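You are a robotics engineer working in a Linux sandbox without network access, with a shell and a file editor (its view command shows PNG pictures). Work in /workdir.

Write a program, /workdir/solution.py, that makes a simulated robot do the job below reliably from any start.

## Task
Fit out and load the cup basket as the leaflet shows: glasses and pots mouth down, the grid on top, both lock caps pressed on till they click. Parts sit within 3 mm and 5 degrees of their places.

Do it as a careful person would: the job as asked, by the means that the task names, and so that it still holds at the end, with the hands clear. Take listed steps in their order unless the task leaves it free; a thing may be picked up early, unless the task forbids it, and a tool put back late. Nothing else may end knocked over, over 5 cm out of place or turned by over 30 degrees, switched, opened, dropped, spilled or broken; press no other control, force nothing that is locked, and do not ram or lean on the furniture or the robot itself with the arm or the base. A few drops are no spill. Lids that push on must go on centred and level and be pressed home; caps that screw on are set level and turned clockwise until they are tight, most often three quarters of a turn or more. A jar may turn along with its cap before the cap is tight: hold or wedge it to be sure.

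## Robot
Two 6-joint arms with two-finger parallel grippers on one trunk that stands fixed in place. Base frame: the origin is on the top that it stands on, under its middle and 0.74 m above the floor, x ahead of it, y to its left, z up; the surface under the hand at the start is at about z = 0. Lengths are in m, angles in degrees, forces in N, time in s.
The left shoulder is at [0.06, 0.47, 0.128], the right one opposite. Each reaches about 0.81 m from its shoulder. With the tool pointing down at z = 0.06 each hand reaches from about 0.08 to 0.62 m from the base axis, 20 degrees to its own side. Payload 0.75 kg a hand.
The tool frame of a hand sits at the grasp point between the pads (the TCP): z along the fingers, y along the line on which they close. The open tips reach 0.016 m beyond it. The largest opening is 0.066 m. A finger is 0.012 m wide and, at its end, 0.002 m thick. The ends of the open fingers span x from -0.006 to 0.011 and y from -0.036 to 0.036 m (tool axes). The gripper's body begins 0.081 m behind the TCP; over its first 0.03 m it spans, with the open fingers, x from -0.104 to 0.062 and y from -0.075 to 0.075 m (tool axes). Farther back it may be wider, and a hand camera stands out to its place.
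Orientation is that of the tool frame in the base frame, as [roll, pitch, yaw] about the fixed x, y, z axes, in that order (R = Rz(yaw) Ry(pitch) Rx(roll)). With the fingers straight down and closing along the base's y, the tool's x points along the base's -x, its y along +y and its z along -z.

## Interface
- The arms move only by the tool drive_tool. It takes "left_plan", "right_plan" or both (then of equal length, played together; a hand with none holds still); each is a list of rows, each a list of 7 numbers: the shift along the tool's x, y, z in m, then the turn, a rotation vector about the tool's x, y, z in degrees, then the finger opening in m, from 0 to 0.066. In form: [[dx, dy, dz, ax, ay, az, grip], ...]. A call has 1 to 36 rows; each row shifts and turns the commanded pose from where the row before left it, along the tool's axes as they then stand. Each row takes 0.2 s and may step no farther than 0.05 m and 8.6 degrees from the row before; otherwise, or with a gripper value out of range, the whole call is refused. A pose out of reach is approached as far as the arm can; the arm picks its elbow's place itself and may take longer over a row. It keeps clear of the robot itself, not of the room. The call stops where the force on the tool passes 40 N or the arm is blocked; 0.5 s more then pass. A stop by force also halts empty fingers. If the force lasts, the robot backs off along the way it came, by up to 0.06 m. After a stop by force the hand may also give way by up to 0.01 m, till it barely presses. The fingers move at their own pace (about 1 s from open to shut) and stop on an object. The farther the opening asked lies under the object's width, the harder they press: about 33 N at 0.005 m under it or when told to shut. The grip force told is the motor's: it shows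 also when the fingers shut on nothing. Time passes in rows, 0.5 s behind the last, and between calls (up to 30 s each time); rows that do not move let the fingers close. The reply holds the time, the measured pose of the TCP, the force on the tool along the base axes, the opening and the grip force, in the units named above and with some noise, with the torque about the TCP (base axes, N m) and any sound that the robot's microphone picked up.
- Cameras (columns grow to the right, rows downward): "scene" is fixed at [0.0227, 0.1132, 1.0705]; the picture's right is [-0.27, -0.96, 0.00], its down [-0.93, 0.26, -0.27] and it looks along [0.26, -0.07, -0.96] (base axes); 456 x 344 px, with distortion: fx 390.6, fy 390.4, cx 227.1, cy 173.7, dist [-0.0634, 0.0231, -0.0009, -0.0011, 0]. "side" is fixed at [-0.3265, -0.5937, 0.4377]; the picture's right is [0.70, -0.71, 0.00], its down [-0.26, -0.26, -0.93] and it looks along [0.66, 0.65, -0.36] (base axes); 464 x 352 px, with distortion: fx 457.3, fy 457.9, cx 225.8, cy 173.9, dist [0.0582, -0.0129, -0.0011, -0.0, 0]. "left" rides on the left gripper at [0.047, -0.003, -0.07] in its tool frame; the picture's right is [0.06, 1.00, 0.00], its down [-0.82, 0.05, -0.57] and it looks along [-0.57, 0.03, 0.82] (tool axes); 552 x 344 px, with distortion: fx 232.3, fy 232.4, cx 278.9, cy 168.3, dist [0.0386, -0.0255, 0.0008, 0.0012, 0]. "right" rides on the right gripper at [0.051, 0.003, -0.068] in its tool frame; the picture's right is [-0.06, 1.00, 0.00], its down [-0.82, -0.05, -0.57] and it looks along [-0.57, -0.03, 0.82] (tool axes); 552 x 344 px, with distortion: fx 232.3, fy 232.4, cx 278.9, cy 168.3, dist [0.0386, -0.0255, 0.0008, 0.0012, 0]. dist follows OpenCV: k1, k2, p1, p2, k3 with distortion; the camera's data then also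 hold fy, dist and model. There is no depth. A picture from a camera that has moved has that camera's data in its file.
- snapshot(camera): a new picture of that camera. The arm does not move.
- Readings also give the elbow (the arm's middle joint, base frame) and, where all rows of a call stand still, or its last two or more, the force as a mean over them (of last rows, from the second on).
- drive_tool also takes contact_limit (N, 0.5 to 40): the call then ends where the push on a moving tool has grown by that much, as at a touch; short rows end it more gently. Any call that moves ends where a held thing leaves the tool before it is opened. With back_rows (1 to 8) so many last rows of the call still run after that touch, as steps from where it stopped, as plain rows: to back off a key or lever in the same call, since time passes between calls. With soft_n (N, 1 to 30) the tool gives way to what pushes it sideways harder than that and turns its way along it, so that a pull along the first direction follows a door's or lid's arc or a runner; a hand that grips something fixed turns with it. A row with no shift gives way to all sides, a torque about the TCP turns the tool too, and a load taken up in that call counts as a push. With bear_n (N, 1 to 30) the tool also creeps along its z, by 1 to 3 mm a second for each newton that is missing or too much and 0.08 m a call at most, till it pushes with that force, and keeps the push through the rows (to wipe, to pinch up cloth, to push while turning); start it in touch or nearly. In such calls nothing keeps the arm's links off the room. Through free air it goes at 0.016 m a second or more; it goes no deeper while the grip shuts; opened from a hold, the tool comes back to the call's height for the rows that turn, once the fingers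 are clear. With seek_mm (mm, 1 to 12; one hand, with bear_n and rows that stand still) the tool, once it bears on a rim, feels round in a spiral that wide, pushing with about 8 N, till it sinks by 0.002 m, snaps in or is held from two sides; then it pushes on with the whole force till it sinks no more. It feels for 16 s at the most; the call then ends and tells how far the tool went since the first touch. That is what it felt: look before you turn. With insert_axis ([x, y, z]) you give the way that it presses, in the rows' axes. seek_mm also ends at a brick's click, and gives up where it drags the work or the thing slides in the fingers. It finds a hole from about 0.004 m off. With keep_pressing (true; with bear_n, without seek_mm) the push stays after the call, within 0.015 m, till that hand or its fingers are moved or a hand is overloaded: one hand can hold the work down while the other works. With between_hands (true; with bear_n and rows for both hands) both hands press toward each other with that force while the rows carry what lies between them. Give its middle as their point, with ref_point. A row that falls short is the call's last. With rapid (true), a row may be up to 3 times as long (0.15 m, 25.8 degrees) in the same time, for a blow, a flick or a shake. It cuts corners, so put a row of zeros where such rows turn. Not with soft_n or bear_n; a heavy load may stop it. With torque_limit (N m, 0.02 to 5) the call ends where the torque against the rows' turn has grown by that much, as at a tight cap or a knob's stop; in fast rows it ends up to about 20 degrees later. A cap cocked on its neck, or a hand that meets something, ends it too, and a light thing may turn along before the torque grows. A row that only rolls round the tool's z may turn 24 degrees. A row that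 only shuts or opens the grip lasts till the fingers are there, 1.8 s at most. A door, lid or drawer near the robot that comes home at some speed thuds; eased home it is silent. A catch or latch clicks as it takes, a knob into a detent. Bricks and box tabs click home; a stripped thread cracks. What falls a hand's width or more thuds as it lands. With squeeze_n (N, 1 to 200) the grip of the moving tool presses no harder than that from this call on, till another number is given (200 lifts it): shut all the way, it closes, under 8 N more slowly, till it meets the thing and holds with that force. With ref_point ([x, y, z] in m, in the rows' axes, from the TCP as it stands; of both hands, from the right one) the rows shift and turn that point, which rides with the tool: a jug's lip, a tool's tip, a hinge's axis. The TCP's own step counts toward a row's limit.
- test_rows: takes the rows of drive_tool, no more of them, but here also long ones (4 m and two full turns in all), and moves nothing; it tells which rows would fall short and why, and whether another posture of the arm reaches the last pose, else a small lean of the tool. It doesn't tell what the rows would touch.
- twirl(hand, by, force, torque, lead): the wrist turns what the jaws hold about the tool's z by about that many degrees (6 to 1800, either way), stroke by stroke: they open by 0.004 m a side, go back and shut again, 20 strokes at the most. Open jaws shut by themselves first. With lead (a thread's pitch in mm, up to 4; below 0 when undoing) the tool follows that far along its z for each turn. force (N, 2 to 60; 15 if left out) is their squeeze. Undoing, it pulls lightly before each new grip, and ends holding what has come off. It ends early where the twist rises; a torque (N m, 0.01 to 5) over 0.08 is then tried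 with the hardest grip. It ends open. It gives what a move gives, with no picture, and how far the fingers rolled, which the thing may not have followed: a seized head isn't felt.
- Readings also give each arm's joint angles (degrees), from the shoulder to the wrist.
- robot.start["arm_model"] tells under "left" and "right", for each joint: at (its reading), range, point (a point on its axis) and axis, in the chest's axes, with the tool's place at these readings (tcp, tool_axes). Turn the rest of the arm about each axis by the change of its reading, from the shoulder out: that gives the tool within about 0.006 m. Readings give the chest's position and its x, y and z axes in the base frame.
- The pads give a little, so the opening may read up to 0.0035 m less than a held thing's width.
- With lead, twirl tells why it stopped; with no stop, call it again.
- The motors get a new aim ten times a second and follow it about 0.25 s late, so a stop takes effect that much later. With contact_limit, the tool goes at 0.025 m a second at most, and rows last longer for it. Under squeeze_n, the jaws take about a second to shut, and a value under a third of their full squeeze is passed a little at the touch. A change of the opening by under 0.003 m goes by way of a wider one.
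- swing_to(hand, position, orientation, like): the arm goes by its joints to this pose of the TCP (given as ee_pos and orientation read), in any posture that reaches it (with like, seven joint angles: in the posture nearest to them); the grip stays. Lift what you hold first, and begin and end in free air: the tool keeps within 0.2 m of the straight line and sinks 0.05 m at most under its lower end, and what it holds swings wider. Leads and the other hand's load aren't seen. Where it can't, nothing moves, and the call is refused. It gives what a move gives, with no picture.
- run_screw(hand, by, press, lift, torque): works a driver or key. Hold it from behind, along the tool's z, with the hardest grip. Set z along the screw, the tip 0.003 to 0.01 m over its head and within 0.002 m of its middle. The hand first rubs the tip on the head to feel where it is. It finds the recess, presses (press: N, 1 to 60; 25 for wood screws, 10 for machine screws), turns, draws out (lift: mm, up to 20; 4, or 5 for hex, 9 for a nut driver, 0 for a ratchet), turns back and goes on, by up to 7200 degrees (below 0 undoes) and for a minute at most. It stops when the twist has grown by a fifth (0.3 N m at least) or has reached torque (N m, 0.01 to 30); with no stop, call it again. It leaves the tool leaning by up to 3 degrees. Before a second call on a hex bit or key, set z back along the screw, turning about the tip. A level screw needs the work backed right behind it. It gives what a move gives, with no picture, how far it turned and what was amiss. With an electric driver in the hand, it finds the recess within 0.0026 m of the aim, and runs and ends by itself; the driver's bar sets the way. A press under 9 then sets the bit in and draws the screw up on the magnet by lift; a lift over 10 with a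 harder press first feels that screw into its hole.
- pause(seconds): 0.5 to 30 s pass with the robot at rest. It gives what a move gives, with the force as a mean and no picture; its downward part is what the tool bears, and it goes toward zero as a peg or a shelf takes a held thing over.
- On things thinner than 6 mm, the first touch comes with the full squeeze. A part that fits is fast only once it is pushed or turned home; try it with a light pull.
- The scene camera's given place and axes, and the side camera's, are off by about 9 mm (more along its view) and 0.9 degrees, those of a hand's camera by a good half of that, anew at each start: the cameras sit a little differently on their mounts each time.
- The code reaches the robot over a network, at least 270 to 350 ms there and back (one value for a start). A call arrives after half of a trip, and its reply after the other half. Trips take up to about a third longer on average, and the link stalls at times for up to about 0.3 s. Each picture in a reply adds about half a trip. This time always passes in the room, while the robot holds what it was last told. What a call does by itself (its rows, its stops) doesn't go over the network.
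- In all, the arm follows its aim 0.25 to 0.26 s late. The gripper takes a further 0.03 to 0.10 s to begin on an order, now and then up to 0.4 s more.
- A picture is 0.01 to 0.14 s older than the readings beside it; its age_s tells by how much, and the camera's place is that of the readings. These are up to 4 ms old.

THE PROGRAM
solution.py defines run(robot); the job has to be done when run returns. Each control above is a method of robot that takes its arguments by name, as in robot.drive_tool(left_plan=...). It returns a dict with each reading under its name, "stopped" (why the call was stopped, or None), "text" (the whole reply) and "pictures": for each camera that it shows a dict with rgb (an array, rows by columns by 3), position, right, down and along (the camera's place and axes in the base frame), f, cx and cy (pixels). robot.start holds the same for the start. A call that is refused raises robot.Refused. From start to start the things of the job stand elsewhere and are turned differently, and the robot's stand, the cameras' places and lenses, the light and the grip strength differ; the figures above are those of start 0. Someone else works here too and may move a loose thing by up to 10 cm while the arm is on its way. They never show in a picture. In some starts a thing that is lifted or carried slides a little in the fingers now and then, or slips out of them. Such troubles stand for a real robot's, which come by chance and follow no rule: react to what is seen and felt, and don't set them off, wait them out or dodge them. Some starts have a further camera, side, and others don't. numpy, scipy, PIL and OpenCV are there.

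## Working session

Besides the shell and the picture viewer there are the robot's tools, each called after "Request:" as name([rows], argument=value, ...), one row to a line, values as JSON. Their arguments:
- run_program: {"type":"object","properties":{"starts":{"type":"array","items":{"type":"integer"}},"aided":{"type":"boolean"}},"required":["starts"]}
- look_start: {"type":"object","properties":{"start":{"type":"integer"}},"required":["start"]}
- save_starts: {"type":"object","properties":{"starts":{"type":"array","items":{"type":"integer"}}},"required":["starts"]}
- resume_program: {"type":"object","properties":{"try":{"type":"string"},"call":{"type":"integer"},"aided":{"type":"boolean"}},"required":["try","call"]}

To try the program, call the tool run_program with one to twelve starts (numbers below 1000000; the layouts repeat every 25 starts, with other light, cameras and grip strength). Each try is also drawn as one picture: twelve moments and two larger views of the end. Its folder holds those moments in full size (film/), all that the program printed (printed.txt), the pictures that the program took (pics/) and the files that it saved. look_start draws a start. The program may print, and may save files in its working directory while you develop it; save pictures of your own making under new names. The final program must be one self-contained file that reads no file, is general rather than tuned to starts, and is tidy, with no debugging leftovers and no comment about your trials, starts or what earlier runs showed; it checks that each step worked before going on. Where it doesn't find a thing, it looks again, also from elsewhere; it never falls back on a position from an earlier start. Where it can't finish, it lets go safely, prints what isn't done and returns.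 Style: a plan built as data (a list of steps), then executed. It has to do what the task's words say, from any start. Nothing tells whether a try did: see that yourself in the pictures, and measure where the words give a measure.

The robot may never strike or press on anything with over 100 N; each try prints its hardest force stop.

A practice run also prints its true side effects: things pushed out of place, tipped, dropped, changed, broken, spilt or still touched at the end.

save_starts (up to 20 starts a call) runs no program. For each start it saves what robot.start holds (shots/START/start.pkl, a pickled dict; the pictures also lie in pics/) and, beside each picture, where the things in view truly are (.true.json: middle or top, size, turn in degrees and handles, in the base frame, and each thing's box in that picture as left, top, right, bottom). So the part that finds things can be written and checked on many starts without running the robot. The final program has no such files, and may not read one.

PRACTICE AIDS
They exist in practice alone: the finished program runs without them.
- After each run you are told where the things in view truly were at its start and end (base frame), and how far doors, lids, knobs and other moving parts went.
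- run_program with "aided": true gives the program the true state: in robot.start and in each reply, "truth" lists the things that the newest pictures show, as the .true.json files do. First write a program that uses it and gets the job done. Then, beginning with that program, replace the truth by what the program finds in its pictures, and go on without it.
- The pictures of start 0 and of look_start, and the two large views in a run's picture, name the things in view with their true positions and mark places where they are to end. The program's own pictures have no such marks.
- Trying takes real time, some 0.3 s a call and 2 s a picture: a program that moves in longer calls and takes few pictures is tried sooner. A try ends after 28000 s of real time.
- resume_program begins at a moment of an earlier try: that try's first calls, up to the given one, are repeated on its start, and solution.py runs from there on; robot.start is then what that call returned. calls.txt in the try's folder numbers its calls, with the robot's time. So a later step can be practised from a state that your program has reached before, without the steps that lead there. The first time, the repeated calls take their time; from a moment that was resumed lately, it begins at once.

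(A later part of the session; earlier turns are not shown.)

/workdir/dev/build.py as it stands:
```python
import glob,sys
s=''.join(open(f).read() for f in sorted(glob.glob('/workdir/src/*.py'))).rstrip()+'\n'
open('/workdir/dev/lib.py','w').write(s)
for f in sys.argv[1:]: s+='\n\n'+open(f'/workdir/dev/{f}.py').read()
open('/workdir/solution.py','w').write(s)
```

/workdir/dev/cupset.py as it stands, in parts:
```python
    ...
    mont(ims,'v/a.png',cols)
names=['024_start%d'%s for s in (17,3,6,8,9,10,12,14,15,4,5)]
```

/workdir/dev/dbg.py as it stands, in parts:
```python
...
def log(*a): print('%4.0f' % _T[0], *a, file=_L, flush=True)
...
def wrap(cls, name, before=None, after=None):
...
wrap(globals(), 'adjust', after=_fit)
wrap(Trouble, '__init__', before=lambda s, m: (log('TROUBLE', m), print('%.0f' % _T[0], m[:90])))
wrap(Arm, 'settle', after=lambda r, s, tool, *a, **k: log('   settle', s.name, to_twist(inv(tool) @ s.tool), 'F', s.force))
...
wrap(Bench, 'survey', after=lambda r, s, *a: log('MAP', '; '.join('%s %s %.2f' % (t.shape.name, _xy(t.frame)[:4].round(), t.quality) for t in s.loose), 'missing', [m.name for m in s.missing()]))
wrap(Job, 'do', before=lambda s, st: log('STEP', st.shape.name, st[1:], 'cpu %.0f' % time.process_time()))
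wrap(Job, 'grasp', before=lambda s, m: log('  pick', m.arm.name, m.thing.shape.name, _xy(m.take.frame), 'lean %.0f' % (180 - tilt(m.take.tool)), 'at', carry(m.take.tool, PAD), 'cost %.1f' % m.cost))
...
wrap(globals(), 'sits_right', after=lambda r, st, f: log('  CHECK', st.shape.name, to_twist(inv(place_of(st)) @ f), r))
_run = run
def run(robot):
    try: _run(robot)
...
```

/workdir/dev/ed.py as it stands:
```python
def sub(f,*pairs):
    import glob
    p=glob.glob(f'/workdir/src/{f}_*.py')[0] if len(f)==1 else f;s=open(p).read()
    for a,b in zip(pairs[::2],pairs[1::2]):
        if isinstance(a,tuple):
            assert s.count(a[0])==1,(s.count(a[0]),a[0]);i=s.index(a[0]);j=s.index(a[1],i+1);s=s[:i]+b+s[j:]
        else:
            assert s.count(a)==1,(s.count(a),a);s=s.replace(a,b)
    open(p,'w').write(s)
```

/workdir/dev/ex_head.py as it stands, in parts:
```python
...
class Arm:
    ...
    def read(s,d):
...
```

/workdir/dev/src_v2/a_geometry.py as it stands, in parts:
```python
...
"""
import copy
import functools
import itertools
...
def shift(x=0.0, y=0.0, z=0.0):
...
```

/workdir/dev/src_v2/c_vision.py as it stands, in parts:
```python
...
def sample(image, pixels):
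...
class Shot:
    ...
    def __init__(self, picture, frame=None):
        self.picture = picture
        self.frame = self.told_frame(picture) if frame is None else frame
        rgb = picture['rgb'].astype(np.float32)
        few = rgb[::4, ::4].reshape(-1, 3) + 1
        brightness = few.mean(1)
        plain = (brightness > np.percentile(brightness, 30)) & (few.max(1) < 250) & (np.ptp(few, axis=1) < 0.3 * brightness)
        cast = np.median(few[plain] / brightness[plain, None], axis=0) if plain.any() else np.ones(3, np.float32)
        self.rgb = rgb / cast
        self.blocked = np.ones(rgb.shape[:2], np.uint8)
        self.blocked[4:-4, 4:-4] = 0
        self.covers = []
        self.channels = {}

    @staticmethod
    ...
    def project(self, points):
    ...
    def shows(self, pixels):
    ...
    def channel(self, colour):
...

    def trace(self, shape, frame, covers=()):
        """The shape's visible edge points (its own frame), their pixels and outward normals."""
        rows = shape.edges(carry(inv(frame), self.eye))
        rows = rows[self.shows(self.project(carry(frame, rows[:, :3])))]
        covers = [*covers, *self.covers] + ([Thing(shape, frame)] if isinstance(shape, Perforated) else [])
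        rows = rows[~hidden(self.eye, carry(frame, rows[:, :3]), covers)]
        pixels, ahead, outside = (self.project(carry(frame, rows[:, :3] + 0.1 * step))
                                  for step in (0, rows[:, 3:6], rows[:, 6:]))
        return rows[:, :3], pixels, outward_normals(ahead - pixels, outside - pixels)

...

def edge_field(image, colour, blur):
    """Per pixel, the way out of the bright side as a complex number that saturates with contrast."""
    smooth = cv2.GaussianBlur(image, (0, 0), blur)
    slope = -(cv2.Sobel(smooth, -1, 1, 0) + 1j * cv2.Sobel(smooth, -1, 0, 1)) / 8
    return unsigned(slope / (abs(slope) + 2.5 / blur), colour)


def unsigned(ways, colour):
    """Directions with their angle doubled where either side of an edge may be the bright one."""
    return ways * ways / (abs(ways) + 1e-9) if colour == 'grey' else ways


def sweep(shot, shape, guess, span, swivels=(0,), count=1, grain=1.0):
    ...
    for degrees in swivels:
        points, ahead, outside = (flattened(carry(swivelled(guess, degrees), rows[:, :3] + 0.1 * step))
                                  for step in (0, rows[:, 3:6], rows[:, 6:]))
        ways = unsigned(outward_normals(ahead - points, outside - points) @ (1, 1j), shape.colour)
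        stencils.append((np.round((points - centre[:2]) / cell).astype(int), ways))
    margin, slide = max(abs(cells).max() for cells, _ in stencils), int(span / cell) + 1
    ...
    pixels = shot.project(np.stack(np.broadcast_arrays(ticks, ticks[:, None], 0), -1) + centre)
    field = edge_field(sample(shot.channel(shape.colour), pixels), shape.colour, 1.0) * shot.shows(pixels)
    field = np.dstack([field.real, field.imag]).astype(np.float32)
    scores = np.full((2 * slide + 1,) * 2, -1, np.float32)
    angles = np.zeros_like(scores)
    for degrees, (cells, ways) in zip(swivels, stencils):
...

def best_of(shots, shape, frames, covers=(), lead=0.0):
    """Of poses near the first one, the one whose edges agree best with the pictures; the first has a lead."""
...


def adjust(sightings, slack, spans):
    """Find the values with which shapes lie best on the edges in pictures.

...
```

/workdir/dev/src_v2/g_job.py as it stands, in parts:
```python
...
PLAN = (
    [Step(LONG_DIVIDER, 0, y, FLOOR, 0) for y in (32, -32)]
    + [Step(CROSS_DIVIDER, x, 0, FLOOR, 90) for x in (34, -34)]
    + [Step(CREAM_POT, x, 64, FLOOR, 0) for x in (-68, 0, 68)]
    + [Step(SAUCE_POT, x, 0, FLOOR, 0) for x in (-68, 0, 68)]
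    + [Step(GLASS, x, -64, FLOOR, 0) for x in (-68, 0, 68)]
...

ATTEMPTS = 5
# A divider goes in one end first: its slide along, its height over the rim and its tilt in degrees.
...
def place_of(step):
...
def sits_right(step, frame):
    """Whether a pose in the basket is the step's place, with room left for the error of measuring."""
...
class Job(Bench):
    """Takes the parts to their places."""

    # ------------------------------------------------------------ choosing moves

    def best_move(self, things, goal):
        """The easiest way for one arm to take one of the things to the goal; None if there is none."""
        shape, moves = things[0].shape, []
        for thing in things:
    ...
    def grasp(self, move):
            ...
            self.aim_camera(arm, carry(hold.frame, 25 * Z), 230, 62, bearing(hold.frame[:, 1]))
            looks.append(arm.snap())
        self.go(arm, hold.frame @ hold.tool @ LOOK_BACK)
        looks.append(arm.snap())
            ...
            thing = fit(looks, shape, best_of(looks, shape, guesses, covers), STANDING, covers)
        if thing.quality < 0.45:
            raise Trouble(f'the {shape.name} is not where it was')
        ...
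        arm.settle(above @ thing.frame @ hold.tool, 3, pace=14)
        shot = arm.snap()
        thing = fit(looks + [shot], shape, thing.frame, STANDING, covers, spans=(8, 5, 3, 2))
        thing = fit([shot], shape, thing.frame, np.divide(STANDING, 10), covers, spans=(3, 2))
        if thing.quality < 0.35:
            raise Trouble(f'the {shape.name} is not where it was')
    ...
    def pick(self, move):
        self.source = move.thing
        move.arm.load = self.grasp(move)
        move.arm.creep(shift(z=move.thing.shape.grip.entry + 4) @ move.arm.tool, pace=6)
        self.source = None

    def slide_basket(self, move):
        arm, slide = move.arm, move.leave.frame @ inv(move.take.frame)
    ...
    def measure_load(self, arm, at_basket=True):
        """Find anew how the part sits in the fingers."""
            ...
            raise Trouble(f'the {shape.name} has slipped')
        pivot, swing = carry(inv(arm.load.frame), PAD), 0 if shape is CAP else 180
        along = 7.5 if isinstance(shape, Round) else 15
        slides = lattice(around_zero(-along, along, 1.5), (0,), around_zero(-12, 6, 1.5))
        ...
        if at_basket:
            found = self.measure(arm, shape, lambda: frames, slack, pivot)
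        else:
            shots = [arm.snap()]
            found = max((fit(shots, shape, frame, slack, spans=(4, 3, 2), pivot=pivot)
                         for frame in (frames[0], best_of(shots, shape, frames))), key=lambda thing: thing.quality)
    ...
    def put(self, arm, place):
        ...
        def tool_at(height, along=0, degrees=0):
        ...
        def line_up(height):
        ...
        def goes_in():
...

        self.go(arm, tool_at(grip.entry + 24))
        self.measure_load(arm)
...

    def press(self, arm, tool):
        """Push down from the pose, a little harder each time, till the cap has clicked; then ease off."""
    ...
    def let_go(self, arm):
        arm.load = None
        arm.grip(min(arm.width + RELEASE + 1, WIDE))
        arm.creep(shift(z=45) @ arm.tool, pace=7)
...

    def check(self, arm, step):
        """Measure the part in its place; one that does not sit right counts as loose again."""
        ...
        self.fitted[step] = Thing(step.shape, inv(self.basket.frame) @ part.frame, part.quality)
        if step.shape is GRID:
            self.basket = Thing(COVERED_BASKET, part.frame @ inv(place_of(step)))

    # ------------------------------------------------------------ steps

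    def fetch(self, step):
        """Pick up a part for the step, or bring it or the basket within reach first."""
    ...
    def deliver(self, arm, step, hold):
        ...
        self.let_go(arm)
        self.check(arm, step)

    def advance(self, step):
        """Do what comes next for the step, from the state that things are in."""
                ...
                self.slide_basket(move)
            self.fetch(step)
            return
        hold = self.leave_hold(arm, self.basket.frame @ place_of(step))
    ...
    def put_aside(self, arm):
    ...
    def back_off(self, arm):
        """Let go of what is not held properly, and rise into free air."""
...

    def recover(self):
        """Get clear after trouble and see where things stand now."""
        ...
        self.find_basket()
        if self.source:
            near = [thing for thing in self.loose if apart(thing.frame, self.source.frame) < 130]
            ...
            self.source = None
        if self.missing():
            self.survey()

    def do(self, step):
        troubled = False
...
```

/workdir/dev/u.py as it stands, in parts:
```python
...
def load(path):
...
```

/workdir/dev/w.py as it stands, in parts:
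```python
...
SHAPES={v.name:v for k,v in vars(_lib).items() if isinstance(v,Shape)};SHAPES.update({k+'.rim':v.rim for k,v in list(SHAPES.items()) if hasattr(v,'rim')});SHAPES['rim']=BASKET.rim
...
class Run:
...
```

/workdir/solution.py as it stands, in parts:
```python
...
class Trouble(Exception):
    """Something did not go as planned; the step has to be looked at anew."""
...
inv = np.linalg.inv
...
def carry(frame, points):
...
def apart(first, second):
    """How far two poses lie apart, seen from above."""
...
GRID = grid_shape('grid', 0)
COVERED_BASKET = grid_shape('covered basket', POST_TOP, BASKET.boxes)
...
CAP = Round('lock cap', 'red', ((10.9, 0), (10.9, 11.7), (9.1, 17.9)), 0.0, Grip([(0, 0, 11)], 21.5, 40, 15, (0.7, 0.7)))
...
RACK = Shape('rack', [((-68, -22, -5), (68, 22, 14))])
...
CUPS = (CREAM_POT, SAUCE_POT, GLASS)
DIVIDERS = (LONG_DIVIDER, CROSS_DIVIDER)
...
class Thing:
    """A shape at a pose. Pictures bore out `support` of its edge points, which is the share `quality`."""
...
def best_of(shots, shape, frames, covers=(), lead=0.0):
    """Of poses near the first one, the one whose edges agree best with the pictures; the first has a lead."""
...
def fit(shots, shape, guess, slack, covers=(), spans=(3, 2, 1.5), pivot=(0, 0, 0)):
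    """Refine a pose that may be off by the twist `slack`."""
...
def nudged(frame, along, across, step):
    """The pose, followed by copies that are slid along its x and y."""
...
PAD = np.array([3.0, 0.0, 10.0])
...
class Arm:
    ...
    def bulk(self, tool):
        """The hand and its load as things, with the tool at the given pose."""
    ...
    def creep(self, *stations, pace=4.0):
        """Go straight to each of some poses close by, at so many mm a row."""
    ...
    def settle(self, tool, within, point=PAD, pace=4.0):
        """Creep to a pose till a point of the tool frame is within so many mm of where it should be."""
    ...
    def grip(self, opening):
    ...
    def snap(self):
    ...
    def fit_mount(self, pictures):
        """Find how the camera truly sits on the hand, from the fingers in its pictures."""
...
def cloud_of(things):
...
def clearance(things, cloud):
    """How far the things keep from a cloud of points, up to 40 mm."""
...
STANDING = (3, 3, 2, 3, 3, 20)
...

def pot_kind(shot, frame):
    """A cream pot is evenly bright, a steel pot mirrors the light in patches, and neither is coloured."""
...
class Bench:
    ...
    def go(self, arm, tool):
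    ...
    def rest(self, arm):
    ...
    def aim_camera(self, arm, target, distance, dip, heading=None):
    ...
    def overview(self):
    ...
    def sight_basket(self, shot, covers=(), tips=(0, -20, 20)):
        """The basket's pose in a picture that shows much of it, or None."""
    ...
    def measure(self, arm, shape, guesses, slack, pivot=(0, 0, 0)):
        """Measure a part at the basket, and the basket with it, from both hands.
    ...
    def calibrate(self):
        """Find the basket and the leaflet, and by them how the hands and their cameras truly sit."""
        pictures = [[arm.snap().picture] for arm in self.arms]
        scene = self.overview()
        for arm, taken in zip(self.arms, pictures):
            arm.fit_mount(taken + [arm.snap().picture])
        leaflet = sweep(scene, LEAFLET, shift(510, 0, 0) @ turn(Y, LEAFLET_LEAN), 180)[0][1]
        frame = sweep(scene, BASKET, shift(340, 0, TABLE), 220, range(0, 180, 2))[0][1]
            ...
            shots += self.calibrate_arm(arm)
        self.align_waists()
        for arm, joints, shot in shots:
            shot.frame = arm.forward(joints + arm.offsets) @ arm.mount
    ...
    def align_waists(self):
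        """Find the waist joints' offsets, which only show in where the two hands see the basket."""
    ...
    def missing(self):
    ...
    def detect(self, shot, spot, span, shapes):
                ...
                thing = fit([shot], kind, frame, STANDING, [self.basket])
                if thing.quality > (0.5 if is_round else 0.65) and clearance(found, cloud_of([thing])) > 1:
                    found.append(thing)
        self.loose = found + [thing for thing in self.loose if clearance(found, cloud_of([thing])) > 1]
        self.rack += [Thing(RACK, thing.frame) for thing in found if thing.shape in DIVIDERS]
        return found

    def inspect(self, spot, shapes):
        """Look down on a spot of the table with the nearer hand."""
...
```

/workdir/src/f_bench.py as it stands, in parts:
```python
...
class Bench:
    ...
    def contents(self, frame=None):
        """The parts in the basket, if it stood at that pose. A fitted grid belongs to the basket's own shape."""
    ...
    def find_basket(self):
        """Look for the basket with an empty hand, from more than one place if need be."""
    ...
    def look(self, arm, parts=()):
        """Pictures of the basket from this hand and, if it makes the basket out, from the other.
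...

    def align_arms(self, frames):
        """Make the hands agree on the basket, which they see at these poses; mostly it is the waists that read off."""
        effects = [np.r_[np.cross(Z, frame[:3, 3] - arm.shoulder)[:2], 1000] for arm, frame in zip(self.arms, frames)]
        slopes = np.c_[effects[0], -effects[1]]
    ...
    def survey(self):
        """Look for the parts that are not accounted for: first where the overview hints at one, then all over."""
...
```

```bash
cd /workdir && cat > dev/t2.py <<'E'
from ed import sub
sub('f',
'''        pictures = [[arm.snap().picture] for arm in self.arms]
        scene = self.overview()
        for arm, taken in zip(self.arms, pictures):
            arm.fit_mount(taken + [arm.snap().picture])
''','''        scene = self.overview()
        for arm in self.arms:
            arm.fit_mount([self.robot.start['pictures'][arm.name], arm.snap().picture])
''',
"        self.align_waists()\n","        self.align_arms()\n",
'''    def align_arms(self, frames):
        """Make the hands agree on the basket, which they see at these poses; mostly it is the waists that read off."""
''','''    def align_arms(self):
        """Make the hands agree on where the basket is; mostly it is the waist joints that read off."""
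        frames = [self.sight_basket(arm.snap()) for arm in self.arms]
        if any(frame is None for frame in frames):
            raise Trouble('the basket is not made out')
''',
'''def pot_kind(''','''def overlaps(thing, others):
    return clearance(others, cloud_of([thing])) < (9 if thing.shape in DIVIDERS else 1)


def pot_kind(''',
"and clearance(found, cloud_of([thing])) > 1:","and not overlaps(thing, found):",
"if clearance(found, cloud_of([thing])) > 1]","if not overlaps(thing, found)]",
"        self.rack += [Thing(RACK, thing.frame) for thing in found if thing.shape in DIVIDERS]\n",
'''        slots = [Thing(RACK, thing.frame) for thing in found if thing.shape in DIVIDERS]
        self.rack = slots + [old for old in self.rack if all(apart(old.frame, slot.frame) > 15 for slot in slots)]
''')
sub('g',"ATTEMPTS = 5","ATTEMPTS = 8",
'''    """Takes the parts to their places."""
''','''    """Takes the parts to their places."""

    def __init__(self, robot):
        super().__init__(robot)
        self.home = None
        self.doubted = None
''',
"        self.source = move.thing\n","        self.doubted = move.thing.frame\n",
"pace=6)\n        self.source = None\n","pace=6)\n        self.doubted = None\n",
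"        if thing.quality < 0.45:","        if thing.quality < 0.35:",
("        thing = fit(looks + [shot]","        if thing.quality < 0.35:"),
'''        frame = best_of(looks, shape, nudged(thing.frame, 4, 4, 1), covers)
        frame = fit(looks, shape, frame, STANDING, covers, spans=(8 if shape in DIVIDERS else 5, 4, 3, 2)).frame
        thing = fit(looks[-1:], shape, frame, np.divide(STANDING, 10), covers, spans=(3, 2))
''',"        shot = arm.snap()\n        frame = best_of","        looks.append(arm.snap())\n        frame = best_of",
("        pivot, swing = carry(","        along = 7.5"),
'''        shots = self.look(arm, arm.bulk(arm.tool)[1:]) if at_basket else [arm.snap()]
        pivot, swing = carry(inv(arm.load.frame), PAD), 0 if shape is CAP else 180
''',"self.measure(arm, shape, lambda: frames, slack, pivot)","self.measure(shots, shape, frames, slack, pivot)",
"            shots = [arm.snap()]\n","",
("        self.go(arm, tool_at(grip.entry + 24))","    def press("),
'''        def lands():
            line_up(4.5)
            arm.creep(tool_at(-1), pace=3)
            return apart(arm.tool @ arm.load.frame, self.basket.frame @ place) < 1.2

        self.go(arm, tool_at(grip.entry + 24))
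        self.measure_load(arm)
        if shape in CUPS:
            arm.settle(tool_at(grip.entry + 4), 1.2, arm.load.frame[:3, 3])
            self.measure_load(arm)
            any(lands() for _ in range(4))
        elif not any(goes_in() for _ in range(3)):
            raise Trouble(f'the {shape.name} does not go in')
        elif shape is CAP:
            self.press(arm, tool_at(2))
        else:
            arm.creep(tool_at(-1.5), pace=3)

''',
("    def check(self, arm, step):","    # ------------------------------------------------------------ steps"),
'''    def check(self, arm, steps):
        """Measure parts in their places. One that does not sit right counts as loose, one that is not there as lost."""
        for step in steps:
            self.fitted[step] = Thing(step.shape, place_of(step))
        shots = self.look(arm, [Thing(GRID, self.basket.frame @ place_of(step)) for step in steps if step.shape is GRID])
        faults = []
        for step in steps:
            del self.fitted[step]
            guesses = nudged(self.basket.frame @ place_of(step), 7.5, 7.5, 1.5)
            part = self.measure(shots, step.shape, guesses, (2, 2, 2, 20, 20, 20))
            if part.quality < 0.3:
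                faults.append(f'a {step.shape.name} is not made out in its place')
            elif not sits_right(step, inv(self.basket.frame) @ part.frame):
                self.loose.append(part)
                faults.append(f'a {step.shape.name} does not sit right')
            else:
                self.fitted[step] = Thing(step.shape, inv(self.basket.frame) @ part.frame)
                if step.shape is GRID:
                    self.basket = Thing(COVERED_BASKET, part.frame @ inv(place_of(step)))
        if faults:
            raise Trouble(', '.join(faults))

    def audit(self, steps):
        """Look into the basket from both sides and check these steps."""
        for arm in sorted(self.arms, key=lambda arm: apart(arm.tool, self.basket.frame)):
            self.aim_camera(arm, carry(self.basket.frame, 45 * Z), 270, 54)
        self.check(self.arms[0], steps)

''',
"        self.check(arm, step)\n","        self.check(arm, [step])\n",
'''            self.fetch(step)
''','''            if step.shape is GRID:
                self.audit([done for done in self.fitted if done.shape in CUPS])
            self.fetch(step)
''',
'''            arm.load = None
        if arm.load is None and arm.opening == 0''','''            arm.load, self.doubted = None, arm.tool
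        if arm.load is None and arm.opening == 0''',
("        if self.source:","        if self.missing():"),
'''        if self.doubted is not None:
            self.loose = [thing for thing in self.loose if apart(thing.frame, self.doubted) > 130]
            self.inspect(self.doubted[:2, 3], self.missing())
            self.doubted = None
''')
p='/workdir/src/g_job.py';s=open(p).read();s=s[:s.index("    def do(self, step):")]+'''    def execute(self, plan):
        """Always work on the first step that is not done, till all are done or one has used up its attempts."""
        attempts, troubled = dict.fromkeys(plan, ATTEMPTS), False
        while True:
            step = next((step for step in plan if step not in self.fitted), None)
            if step is None or not attempts[step]:
                return
            attempts[step] -= 1
            try:
                if self.home is None:
                    self.calibrate()
                    self.home = self.basket.frame[:2, 3]
                elif troubled:
                    self.recover()
                self.advance(step)
                troubled = False
            except Trouble as trouble:
                print(f'Trouble: {trouble}.')
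                troubled = True

    def withdraw(self):
        """Set down what is still held, and take the hands clear."""
        for arm in self.arms * 3:
            try:
                self.back_off(arm)
                if arm.load:
                    self.put_aside(arm)
                self.rest(arm)
            except Trouble as trouble:
                print(f'Trouble: {trouble}.')


def run(robot):
    job = Job(robot)
    try:
        job.execute(PLAN)
    finally:
        job.withdraw()
    for step in PLAN:
        if step not in job.fitted:
            print(f'Not done: the {step.shape.name} at x = {step.x:.0f}, y = {step.y:.0f} mm in the basket.')
'''
open(p,'w').write(s)
sub('dev/dbg.py',"wrap(Job, 'do',","wrap(Job, 'advance',","(log('TROUBLE', m), print('%.0f' % _T[0], m[:90]))","log('TROUBLE', m)",
"_run = run\n","_print = print\ndef print(*a, **k): _print(*a, **k) if k else _print('%.0f' % _T[0], *[str(x)[:100] if i == 0 and str(x).startswith('Trouble') else x for i, x in enumerate(a)])\n_run = run\n")
E
./py dev/t2.py; python3 dev/build.py dbg; python3 -c "import ast;ast.parse(open('/workdir/solution.py').read())"; sed -n '/def grasp/,/def pick/p' src/g_job.py
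```

```text
    def grasp(self, move):
        """Close the fingers on a thing, looking at it on the way down; returns it as the hand holds it."""
        arm, shape, hold, looks = move.arm, move.thing.shape, move.take, []
        covers = [thing for thing in self.standing() if thing is not move.thing and thing.shape is not RACK]
        if shape in DIVIDERS:
            self.aim_camera(arm, carry(hold.frame, 25 * Z), 230, 62, bearing(hold.frame[:, 1]))
            looks.append(arm.snap())
        self.go(arm, hold.frame @ hold.tool @ LOOK_BACK)
        looks.append(arm.snap())
        self.loose = [thing for thing in self.loose if thing is not move.thing]
        if isinstance(shape, Perforated):
            thing = track_mesh(looks[0], shape, hold.frame, covers)
        else:
            guesses = nudged(hold.frame, 24 if shape in DIVIDERS else 12, 12, 1.2)
            thing = fit(looks, shape, best_of(looks, shape, guesses, covers), STANDING, covers)
        if thing.quality < 0.35:
            raise Trouble(f'the {shape.name} is not where it was')
        above = shift(z=shape.height - carry(hold.tool, PAD)[2] + 14)
        arm.opening = shape.grip.opening
        arm.settle(above @ thing.frame @ hold.tool, 3, pace=14)
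        looks.append(arm.snap())
        frame = best_of(looks, shape, nudged(thing.frame, 4, 4, 1), covers)
        frame = fit(looks, shape, frame, STANDING, covers, spans=(8 if shape in DIVIDERS else 5, 4, 3, 2)).frame
        thing = fit(looks[-1:], shape, frame, np.divide(STANDING, 10), covers, spans=(3, 2))
        if thing.quality < 0.35:
            raise Trouble(f'the {shape.name} is not where it was')
        arm.settle(above @ thing.frame @ hold.tool, 1.5)
        arm.settle(thing.frame @ hold.tool, 1.0)
        arm.grip(0)
        if not arm.holds(shape):
            raise Trouble(f'the fingers missed the {shape.name}')
        off_centre = carry(inv(arm.tool) @ thing.frame @ hold.tool, PAD) - PAD
        return Thing(shape, shift(*off_centre * (1, 0, 1)) @ inv(hold.tool))

    def pick(self, move):
```

```bash
cd /workdir && cat > dev/t.py <<'E'
from w import *
def agree(shots,shape,frame,covers):
    v=[]
    for shot in shots:
        p,u,n=shot.trace(shape,frame,covers)
        if not len(p): continue
        f=edge_field(shot.channel(shape.colour),shape.colour,1.0);w=unsigned(n@(1,1j),shape.colour)
        x=sample(np.dstack([f.real,f.imag]).astype(np.float32),u);v.append(x[:,0]*w.real+x[:,1]*w.imag)
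    return np.concatenate(v).mean()
res={}
for s in (17,5,8,9,10,12,14,15,4):
    R=Run('024_start%d'%s);cups=[p for p in PLAN if p.shape in CUPS]
    for i,f in enumerate(R.F):
        if f['who']=='check' and len(f['S'])==3 and R.F[i-1]['who']!='check' and SHAPES[f['S'][1][3]] in CUPS:
            L=R.fit(i);B=L[0][3]@shift(z=-1);far=L[2][0];far.frame=L[1][3]@inv(L[2][3])@far.frame;S=[L[1][0],far];shape=L[1][1]
            t=fit(S,shape,L[1][3],(2,2,2,20,20,20));res.setdefault((shape.name,'there'),[]).append((t.quality,agree(S,shape,t.frame,[])))
            k=np.argmin([apart(B@place_of(p),L[1][3]) for p in cups]);cov=[Thing(shape,L[1][3])]
            for p in cups[k+1:k+4]:
                g=nudged(B@place_of(p),7.5,7.5,1.5)
                t=max((fit(S,p.shape,fr,(2,2,2,20,20,20),cov,spans=(5,4,3,2,1.5)) for fr in (g[0],best_of(S,p.shape,g,cov))),key=lambda t:t.quality)
                res.setdefault((p.shape.name,'empty'),[]).append((t.quality,agree(S,p.shape,t.frame,cov)))
for k,v in sorted(res.items()): print(k,len(v),np.percentile(v,[0,10,50,90,100],axis=0).T.round(2).tolist())
E
./py dev/t.py
```

```text
Traceback (most recent call last):
  File "/workdir/dev/t.py", line 21, in <module>
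    res.setdefault((p.shape.name,'empty'),[]).append((t.quality,agree(S,p.shape,t.frame,cov)))
                                                                ~~~~~^^^^^^^^^^^^^^^^^^^^^^^
  File "/workdir/dev/t.py", line 9, in agree
    return np.concatenate(v).mean()
           ~~~~~~~~~~~~~~^^^
ValueError: need at least one array to concatenate
```

```bash
cd /workdir && sed -i 's/return np.concatenate(v).mean()/return np.concatenate(v+[[0]]).sum()\/max(20,sum(map(len,v)))/' dev/t.py && ./py dev/t.py
```

```text
('cream pot', 'empty') 29 [[0.0, 0.37, 0.45, 0.55, 0.59], [-0.05, 0.01, 0.12, 0.16, 0.35]]
('cream pot', 'there') 30 [[0.67, 0.92, 0.95, 0.98, 0.99], [0.66, 0.76, 0.8, 0.83, 0.84]]
('sauce pot', 'empty') 88 [[0.0, 0.29, 0.4, 0.5, 0.78], [-0.05, 0.04, 0.14, 0.22, 0.43]]
('sauce pot', 'there') 27 [[0.77, 0.79, 0.85, 0.89, 0.9], [0.67, 0.68, 0.73, 0.76, 0.78]]
('shot glass', 'empty') 81 [[0.0, 0.06, 0.12, 0.19, 0.66], [-0.09, 0.03, 0.07, 0.13, 0.47]]
('shot glass', 'there') 25 [[0.63, 0.7, 0.75, 0.79, 0.83], [0.72, 0.72, 0.74, 0.75, 0.77]]
```

```bash
cd /workdir && cat > dev/t2.py <<'E'
from ed import sub
sub('c',("def best_of(","def adjust("),
'''def agreement(shots, shape, frames, covers, blur):
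    """How well the edge points of poses near the first one agree with the pictures, summed up, and how many show."""
    frames = np.array(frames)
    scores, count = np.zeros(len(frames)), 0
    for shot in shots:
        points, _, normals = shot.trace(shape, frames[0], covers)
        if len(points):
            stride = 1 + len(points) // 300 * 2
            points, ways = points[::stride], unsigned(normals[::stride] @ (1, 1j), shape.colour)
            pixels = shot.project(points @ frames[:, :3, :3].transpose(0, 2, 1) + frames[:, None, :3, 3])
            values = sample(shot.field(shape.colour, blur), pixels)
            scores += values[..., 0] @ ways.real + values[..., 1] @ ways.imag
            count += len(points)
    return scores, count


def best_of(shots, shape, frames, covers=(), lead=0.0):
    """Of poses near the first one, the one that agrees best with the pictures; the first has a lead."""
    scores, _ = agreement(shots, shape, frames, covers, 1.5)
    scores[0] += lead
    return frames[scores.argmax()]


def presence(shots, thing, covers=()):
    """How clearly the pictures show the thing, up to 1."""
    scores, count = agreement(shots, thing.shape, [thing.frame], covers, 1.0)
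    return scores[0] / max(count, 20)


''',
'''        self.channels = {}
''','''        self.channels, self.fields = {}, {}
''',
'''    def trace(self, shape''','''    def field(self, colour, blur):
        if (colour, blur) not in self.fields:
            self.fields[colour, blur] = edge_field(self.channel(colour), colour, blur, self.blocked == 0)
        return self.fields[colour, blur]

    def trace(self, shape''',
("def edge_field(","def unsigned("),
'''def edge_field(image, colour, blur, mask):
    """Per pixel, the way out of the bright side as a vector whose length saturates with contrast."""
    smooth = cv2.GaussianBlur(image, (0, 0), blur)
    slope = -(cv2.Sobel(smooth, -1, 1, 0) + 1j * cv2.Sobel(smooth, -1, 0, 1)) / 8
    ways = unsigned(slope / (abs(slope) + 2.5 / blur), colour) * mask
    return np.dstack([ways.real, ways.imag]).astype(np.float32)


''',
'''    field = edge_field(sample(shot.channel(shape.colour), pixels), shape.colour, 1.0) * shot.shows(pixels)
    field = np.dstack([field.real, field.imag]).astype(np.float32)
''','''    field = edge_field(sample(shot.channel(shape.colour), pixels), shape.colour, 1.0, shot.shows(pixels))
''')
E
./py dev/t2.py; python3 dev/build.py dbg
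cat > dev/t.py <<'E'
from w import *
res={}
for s in (17,5,8,9,10,12,14,15,4,3,6):
    R=Run('024_start%d'%s)
    for i,f in enumerate(R.F):
        n=f['S'][-1][3];w=f['who']
        if w in('check','measure_load') and R.F[i-1]['who']==w and (w=='check' or i%4==0):
            L=R.fit(i)
            if len(L)==3: L[2][0].frame=L[1][3]@inv(L[2][3])@L[2][0].frame
            L=L[1:] or L
        elif w=='grasp' and (R.F[i-1]['who']!='grasp' or f['slack'][0]<1):
            L=R.fit(i);w+='2' if f['slack'][0]<1 else '1'
        else: continue
        p=presence([x[0] for x in L],Thing(L[0][1],L[0][3]@shift(z=-1*(n in('grid','basket')))))
        q=sum(x[6] for x in f['S'][-len(L):])/max(20,sum(x[7] for x in f['S'][-len(L):]))
        res.setdefault((w,n),[]).append((round(float(p),2),round(float(q),2),'%d#%d'%(s,i)))
for k,v in sorted(res.items()): print(k,len(v),np.median([x[0] for x in v]),*sorted(v)[:5])
E
./py dev/t.py
```

```text
('check', 'cream pot') 37 0.8 (0.73, 0.93, '3#314') (0.74, 0.91, '10#402') (0.74, 0.96, '4#287') (0.75, 0.97, '10#480') (0.75, 0.98, '10#522')
('check', 'cross divider') 22 0.745 (0.71, 0.81, '6#283') (0.71, 0.82, '6#345') (0.72, 0.84, '10#317') (0.73, 0.81, '15#283') (0.73, 0.82, '8#336')
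('check', 'grid') 9 0.77 (0.7, 0.9, '15#742') (0.72, 0.9, '4#693') (0.73, 0.75, '9#794') (0.75, 0.9, '12#678') (0.77, 0.9, '10#814')
('check', 'lock cap') 18 0.87 (0.84, 0.96, '6#1198') (0.85, 0.97, '15#820') (0.86, 0.84, '10#862') (0.86, 0.88, '3#819') (0.86, 0.91, '12#756')
('check', 'long divider') 22 0.775 (0.72, 0.82, '10#271') (0.73, 0.77, '10#232') (0.74, 0.89, '17#149') (0.74, 0.9, '3#149') (0.75, 0.83, '15#205')
('check', 'sauce pot') 34 0.74 (0.66, 0.83, '4#509') (0.67, 0.81, '14#445') (0.68, 0.79, '8#622') (0.68, 0.84, '9#474') (0.68, 0.89, '15#439')
('check', 'shot glass') 31 0.73 (0.7, 0.69, '9#681') (0.7, 0.75, '3#692') (0.71, 0.74, '4#644') (0.71, 0.75, '5#746') (0.71, 0.85, '4#566')
('grasp1', 'basket') 6 0.825 (0.68, 0.82, '3#473') (0.69, 0.74, '3#466') (0.8, 0.9, '8#339') (0.85, 0.82, '12#180') (0.85, 0.9, '10#274')
('grasp1', 'cream pot') 39 0.85 (0.38, 0.5, '3#359') (0.62, 0.76, '12#341') (0.64, 0.87, '14#302') (0.66, 0.59, '17#312') (0.71, 0.54, '15#284')
('grasp1', 'cross divider') 23 0.76 (0.01, 0.0, '6#284') (0.73, 0.77, '4#210') (0.73, 0.8, '3#228') (0.74, 0.81, '15#206') (0.74, 0.83, '12#185')
('grasp1', 'grid') 9 0.86 (0.84, 0.98, '3#695') (0.85, 0.92, '12#625') (0.86, 0.96, '4#647') (0.86, 0.97, '14#670') (0.86, 0.97, '15#646')
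('grasp1', 'lock cap') 18 0.87 (0.84, 0.93, '3#781') (0.84, 0.97, '15#743') (0.85, 0.87, '14#708') (0.85, 0.95, '9#834') (0.87, 0.93, '9#795')
('grasp1', 'long divider') 22 0.785 (0.76, 0.76, '15#119') (0.76, 0.83, '15#158') (0.76, 0.89, '9#139') (0.77, 0.79, '5#102') (0.77, 0.84, '14#128')
('grasp1', 'sauce pot') 38 0.66 (0.29, 0.45, '17#429') (0.35, 0.49, '17#435') (0.45, 0.55, '8#631') (0.48, 0.72, '4#384') (0.53, 0.69, '15#440')
('grasp1', 'shot glass') 37 0.75 (0.52, 0.44, '17#615') (0.54, 0.4, '17#627') (0.56, 0.4, '17#633') (0.63, 0.35, '17#609') (0.64, 0.36, '17#639')
('grasp2', 'basket') 6 0.8200000000000001 (0.67, 0.81, '3#474') (0.68, 0.82, '3#467') (0.8, 0.89, '8#340') (0.84, 0.89, '10#275') (0.85, 0.9, '10#360')
('grasp2', 'cream pot') 39 0.79 (0.0, 0.0, '14#352') (0.46, 0.5, '3#317') (0.54, 0.87, '12#343') (0.58, 0.58, '3#361') (0.6, 0.48, '17#314')
('grasp2', 'cross divider') 22 0.84 (0.67, 0.63, '10#281') (0.72, 0.65, '10#320') (0.75, 0.71, '15#247') (0.75, 0.73, '15#208') (0.78, 0.64, '9#273')
('grasp2', 'grid') 9 0.86 (0.84, 1.0, '3#696') (0.85, 1.0, '12#626') (0.86, 0.99, '15#647') (0.86, 1.0, '10#778') (0.86, 1.0, '14#671')
('grasp2', 'lock cap') 18 0.825 (0.75, 0.88, '14#710') (0.75, 0.97, '15#745') (0.76, 0.87, '3#783') (0.77, 0.87, '9#836') (0.77, 0.93, '9#797')
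('grasp2', 'long divider') 22 0.845 (0.65, 0.57, '10#148') (0.73, 0.6, '10#235') (0.81, 0.82, '15#160') (0.82, 0.74, '3#152') (0.82, 0.76, '15#121')
('grasp2', 'sauce pot') 37 0.63 (-0.06, 0.08, '8#633') (-0.02, 0.0, '3#480') (0.01, 0.0, '8#625') (0.41, 0.76, '6#723') (0.46, 0.64, '3#530')
('grasp2', 'shot glass') 32 0.72 (0.66, 0.66, '8#729') (0.66, 0.75, '6#849') (0.67, 0.73, '6#810') (0.67, 0.8, '6#762') (0.68, 0.73, '8#681')
('measure_load', 'cream pot') 31 0.71 (0.42, 0.79, '9#348') (0.5, 0.86, '4#260') (0.54, 0.84, '6#456') (0.55, 0.92, '10#432') (0.58, 0.92, '3#296')
('measure_load', 'cross divider') 20 0.805 (0.73, 0.87, '10#308') (0.74, 0.79, '3#248') (0.75, 0.86, '15#256') (0.78, 0.86, '8#288') (0.78, 0.88, '6#336')
('measure_load', 'grid') 14 0.7 (0.51, 0.58, '15#656') (0.66, 0.78, '14#680') (0.67, 0.68, '6#916') (0.68, 0.75, '15#724') (0.69, 0.73, '6#952')
('measure_load', 'lock cap') 14 0.815 (0.79, 1.0, '14#776') (0.8, 0.9, '6#1132') (0.8, 0.92, '5#912') (0.8, 0.99, '9#872') (0.8, 1.0, '6#1180')
('measure_load', 'long divider') 19 0.76 (0.68, 0.78, '15#196') (0.72, 0.85, '10#244') (0.74, 0.7, '9#168') (0.74, 0.81, '5#188') (0.75, 0.81, '6#208')
('measure_load', 'sauce pot') 32 0.605 (0.32, 0.51, '6#576') (0.43, 0.84, '12#496') (0.44, 0.9, '10#612') (0.46, 0.67, '6#732') (0.49, 0.87, '9#456')
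('measure_load', 'shot glass') 25 0.72 (0.66, 0.82, '6#780') (0.66, 0.92, '4#548') (0.67, 0.84, '9#720') (0.68, 0.77, '4#596') (0.7, 0.84, '10#660')
```

```bash
cd /workdir && cat > dev/t2.py <<'E'
from ed import sub
sub('g',"""STANDING, covers)
        if thing.quality < 0.35:""","""STANDING, covers)
        if presence(looks, thing, covers) < 0.25:""",
"""spans=(3, 2))
        if thing.quality < 0.35:""","""spans=(3, 2))
        if presence(looks[-1:], thing, covers) < 0.25:""",
("        for step in steps:\n            self.fitted[step] = Thing(step.shape, place_of(step))","            guesses = nudged(self.basket.frame @ place_of(step)"),
'''        shots = self.look(arm, [Thing(step.shape, self.basket.frame @ place_of(step)) for step in steps])
        faults = []
        for step in steps:
            self.fitted.pop(step, None)
''',"if part.quality < 0.3:","if presence(shots, part, [self.basket] + self.contents()) < 0.5:",
("    def recover(self):","    def withdraw"),
'''    def recover(self, step):
        """Get clear after trouble and see where things stand now."""
        for arm in self.arms:
            self.back_off(arm)
        self.find_basket()
        if self.doubted is not None:
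            self.loose = [thing for thing in self.loose if apart(thing.frame, self.doubted) > 130]
            self.inspect(self.doubted[:2, 3], self.missing())
            self.doubted = None
        if step.shape in self.missing() and not any(arm.load for arm in self.arms):
            with contextlib.suppress(Trouble):
                self.audit([step])
        if self.missing():
            self.survey()

    def execute(self, plan):
        """Always work on the first step that is not done, till all are done or one has used up its attempts."""
        attempts, troubled = dict.fromkeys(plan, ATTEMPTS), False
        while True:
            step = next((step for step in plan if step not in self.fitted), None)
            if step is None or not attempts[step]:
                return
            attempts[step] -= 1
            try:
                if self.home is None:
                    self.calibrate()
                    self.home = self.basket.frame[:2, 3]
                elif troubled:
                    self.recover(step)
                else:
                    self.advance(step)
                troubled = False
            except Trouble as trouble:
                print(f'Trouble: {trouble}.')
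                troubled = True

''',"ATTEMPTS = 8","ATTEMPTS = 12")
sub('a',"import copy\n","import contextlib\nimport copy\n")
sub('dev/dbg.py',"_print = print\n","wrap(globals(), 'presence', after=lambda r, s, t, *c: log('    presence', t.shape.name, '%.2f' % r))\n_print = print\n")
E
./py dev/t2.py; python3 dev/build.py dbg
```

```text
(no output)
```

Request:
run_program(starts=[6,41], aided=true)

```text
start 6: the program ran to its end; ended at 1754 s after 1039 calls; force stops 0; side effects: none; picture: runs/025_start6/film.png
truly, at the start (base frame, m): 
truly, at the end (base frame, m): cup basket middle [0.348, 0.019, 0.048], turned -97.0 degrees; long divider middle [0.38, 0.015, 0.03], turned -97.0 degrees; cross divider middle [0.344, -0.015, 0.03], turned -7.0 degrees; long divider middle [0.316, 0.023, 0.03], turned -97.0 degrees; cross divider middle [0.352, 0.052, 0.03], turned -7.0 degrees; shot glass middle [0.284, 0.027, 0.038], turned 53.0 degrees; shot glass middle [0.293, 0.096, 0.038], turned 120.0 degrees; shot glass middle [0.276, -0.04, 0.038], turned 180.0 degrees; sauce pot middle [0.356, 0.086, 0.035], turned 128.0 degrees; sauce pot middle [0.347, 0.019, 0.035], turned 78.0 degrees; sauce pot middle [0.402, -0.056, 0.035], turned 17.0 degrees; cream pot middle [0.42, 0.078, 0.036], turned 90.0 degrees; cream pot middle [0.411, 0.011, 0.036], turned 48.0 degrees; cream pot middle [0.34, -0.049, 0.036], turned 113.0 degrees; cover grid middle [0.348, 0.018, 0.091], turned 83.0 degrees; lock cap middle [0.362, 0.131, 0.091], turned -28.0 degrees
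657 Trouble: no cream pot is found.
883 Trouble: no cream pot is found.
1600 Trouble: the grid does not go in.
1754 end t=1754 cpu=132 shots=415

start 41: the program ran to its end; ended at 2576 s after 1510 calls; force stops 0; side effects: none; picture: runs/025_start41/film.png
truly, at the start (base frame, m): 
truly, at the end (base frame, m): 
331 Trouble: the right arm stopped: stopped in row 9 (right hand): the held thing left the tool; the com
666 Trouble: no cream pot is found.
872 Trouble: no cream pot is found.
1143 slide [-29. -18.]
1340 Trouble: no sauce pot is found.
1562 Trouble: no sauce pot is found.
1786 Trouble: no sauce pot is found.
2009 Trouble: no sauce pot is found.
2231 Trouble: no sauce pot is found.
2453 Trouble: no sauce pot is found.
2576 Not done: the sauce pot at x = 68, y = 0 mm in the basket.
2576 Not done: the shot glass at x = -68, y = -64 mm in the basket.
2576 Not done: the shot glass at x = 0, y = -64 mm in the basket.
2576 Not done: the shot glass at x = 68, y = -64 mm in the basket.
2576 Not done: the grid at x = 0, y = 0 mm in the basket.
2576 Not done: the lock cap at x = -113, y = 0 mm in the basket.
2576 Not done: the lock cap at x = 113, y = 0 mm in the basket.
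2576 end t=2576 cpu=64 shots=635
```

```bash
cd /workdir && for s in 6 41; do grep "MAP\|pick.*pot\|TROUBLE\|STOP right\|HEARD" runs/025_start$s/log.txt | sed 's/\(long\|cross\) divider \[[^;]*;//g; s/\(shot glass\|lock cap\) \[[^;]*;//g' | head -22 | cut -c1-420; echo; done
```

```text
 220 MAP cream pot [ 144. -252.    1.    0.] 0.91; sauce pot [ 414. -180.    3.   -0.] 1.00; sauce pot [ 337. -175.    3.    0.] 0.81; cream pot [ 303. -248.    2.   -0.] 0.96; sauce pot [ 227. -291.    2.    0.] 0.86;          grid [131. 288.   3.   1.] 0.94 missing ['cream pot']
 468   pick right cream pot [ 144.4 -251.9    1.1   30.     1.1] lean 28 at [ 0.  0. 47.] cost 21.7
 515   pick right cream pot [ 303.3 -248.1    2.2   60.     0.1] lean 20 at [ 0.  0. 43.] cost 15.0
 657 MAP sauce pot [ 414. -180.    3.   -0.] 0.99; sauce pot [ 338. -176.    2.    0.] 0.80; sauce pot [ 227. -290.    1.   -0.] 0.81;      grid [131. 288.   3.   1.] 0.94 missing ['cream pot']
 657 TROUBLE no cream pot is found
 667 TROUBLE a cream pot is not made out in its place
 777 MAP sauce pot [ 414. -180.    3.   -0.] 1.00; sauce pot [ 338. -176.    3.    0.] 0.81; sauce pot [ 227. -290.    2.    0.] 0.88;      grid [131. 288.   3.   1.] 0.94 missing ['cream pot']
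 883 MAP sauce pot [ 414. -179.    4.   -0.] 1.00; sauce pot [ 338. -176.    3.    0.] 0.80; sauce pot [ 227. -290.    2.    0.] 0.85;      grid [131. 288.   3.   1.] 0.94 missing ['cream pot']
 883 TROUBLE no cream pot is found
 893 TROUBLE a cream pot is not made out in its place
1000 MAP sauce pot [ 414. -181.    3.   -0.] 0.99; sauce pot [ 337. -175.    3.    0.] 0.83; sauce pot [ 227. -290.    1.    0.] 0.84;      grid [131. 288.   3.   1.] 0.94 missing ['cream pot']
1079 MAP sauce pot [ 414. -180.    4.   -0.] 1.00; sauce pot [ 338. -176.    3.   -0.] 0.87; sauce pot [ 227. -290.    2.    0.] 0.81; cream pot [ 529. -327.    0.   -0.] 0.78;      grid [131. 288.   3.   1.] 0.94 missing []
1083   pick right cream pot [ 529.  -327.4    0.   105.     0.7] lean 20 at [ 0.  0. 47.] cost 16.3
1144   pick right sauce pot [ 227.  -290.2    1.9   45.     0.3] lean 28 at [ 0.  0. 47.] cost 17.1
1192   pick right sauce pot [ 337.7 -175.9    2.6   45.     0.3] lean 20 at [ 0.  0. 47.] cost 23.7
1227   pick right sauce pot [ 413.7 -180.3    3.6   90.     0.1] lean 10 at [ 0.  0. 47.] cost 15.5
1600 TROUBLE the grid does not go in
1679 HEARD heard: snap
1738 HEARD heard: snap

  95 MAP cream pot [ 372. -210.    1.    0.] 0.99; sauce pot [ 475. -334.    1.   -0.] 0.92;     sauce pot [ 238. -124.   -1.    0.] 0.83;    cream pot [ 215. -289.   -1.    0.] 0.82; sauce pot [ 379. -131.    1.    0.] 0.84;   cream pot [ 464. -102.    1.    0.] 0.97; grid [173. 298.   2. 173.] 1.00 missing []
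 316   pick right cream pot [ 215.1 -289.    -0.7   45.     0.3] lean 20 at [ 0.  0. 43.] cost 15.5
 331 STOP right stopped in row 9 (right hand): the held thing left the tool; the commanded pose is now the measured one [ 213.3 -288.7  107.2 -135.1  159.5] [ 1.1 -1.3 -0.7] 0.0
 331 TROUBLE the right arm stopped: stopped in row 9 (right hand): the held thing left the tool; the commanded pose is now the measured one
 351 TROUBLE a cream pot is not made out in its place
 452 MAP sauce pot [ 238. -124.    0.   -0.] 0.88; sauce pot [ 375. -131.    1.   -0.] 0.61; cream pot [ 463. -100.    1.   -0.] 0.99; sauce pot [ 475. -334.   -1.    0.] 0.82; cream pot [ 372. -212.    2.   -0.] 0.98;      grid [173. 298.   2. 173.] 1.00 missing ['cream pot']
 457   pick right cream pot [ 462.6 -100.2    1.    45.     0.3] lean 20 at [ 0.  0. 43.] cost 16.2
 510   pick right cream pot [ 372.1 -211.8    1.8   -0.     0.1] lean 35 at [ 0.  0. 47.] cost 24.1
 666 MAP sauce pot [ 238. -124.    1.   -0.] 0.89; sauce pot [ 375. -132.    1.   -0.] 0.69; sauce pot [ 476. -333.   -1.    0.] 0.83;      grid [173. 298.   2. 173.] 1.00 missing ['cream pot']
 666 TROUBLE no cream pot is found
 676 TROUBLE a cream pot is not made out in its place
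 775 MAP sauce pot [ 238. -124.    1.   -0.] 0.84; sauce pot [ 375. -132.    1.   -0.] 0.74; sauce pot [ 476. -334.   -2.    0.] 0.79;      grid [173. 298.   2. 173.] 1.00 missing ['cream pot']
 872 MAP sauce pot [ 239. -124.    0.    0.] 0.85; sauce pot [ 375. -132.    0.   -0.] 0.80; sauce pot [ 476. -333.   -2.    0.] 0.76;      grid [173. 298.   2. 173.] 1.00 missing ['cream pot']
 872 TROUBLE no cream pot is found
 882 TROUBLE a cream pot is not made out in its place
 982 MAP sauce pot [ 238. -124.    0.   -0.] 0.89; sauce pot [ 375. -132.    0.   -0.] 0.72; cream pot [ 475. -336.    2.    0.] 0.74;      grid [173. 298.   2. 173.] 1.00 missing ['sauce pot']
 990   pick right cream pot [ 474.5 -335.5    1.6   15.     0.7] lean 0 at [ 0.  0. 43.] cost 4.0
1024   pick left cream pot [ 170.    0.    2. -135.    0.] lean 0 at [ 0.  0. 47.] cost 15.1
1090   pick right sauce pot [ 238.2 -124.3    0.3   15.     0.2] lean 10 at [ 0.  0. 47.] cost 16.5
1190   pick right sauce pot [ 374.7 -132.3    0.3  -15.     0.2] lean 10 at [ 0.  0. 47.] cost 27.1
1340 MAP      grid [173. 298.   2. 173.] 1.00 missing ['sauce pot']
1340 TROUBLE no sauce pot is found
```

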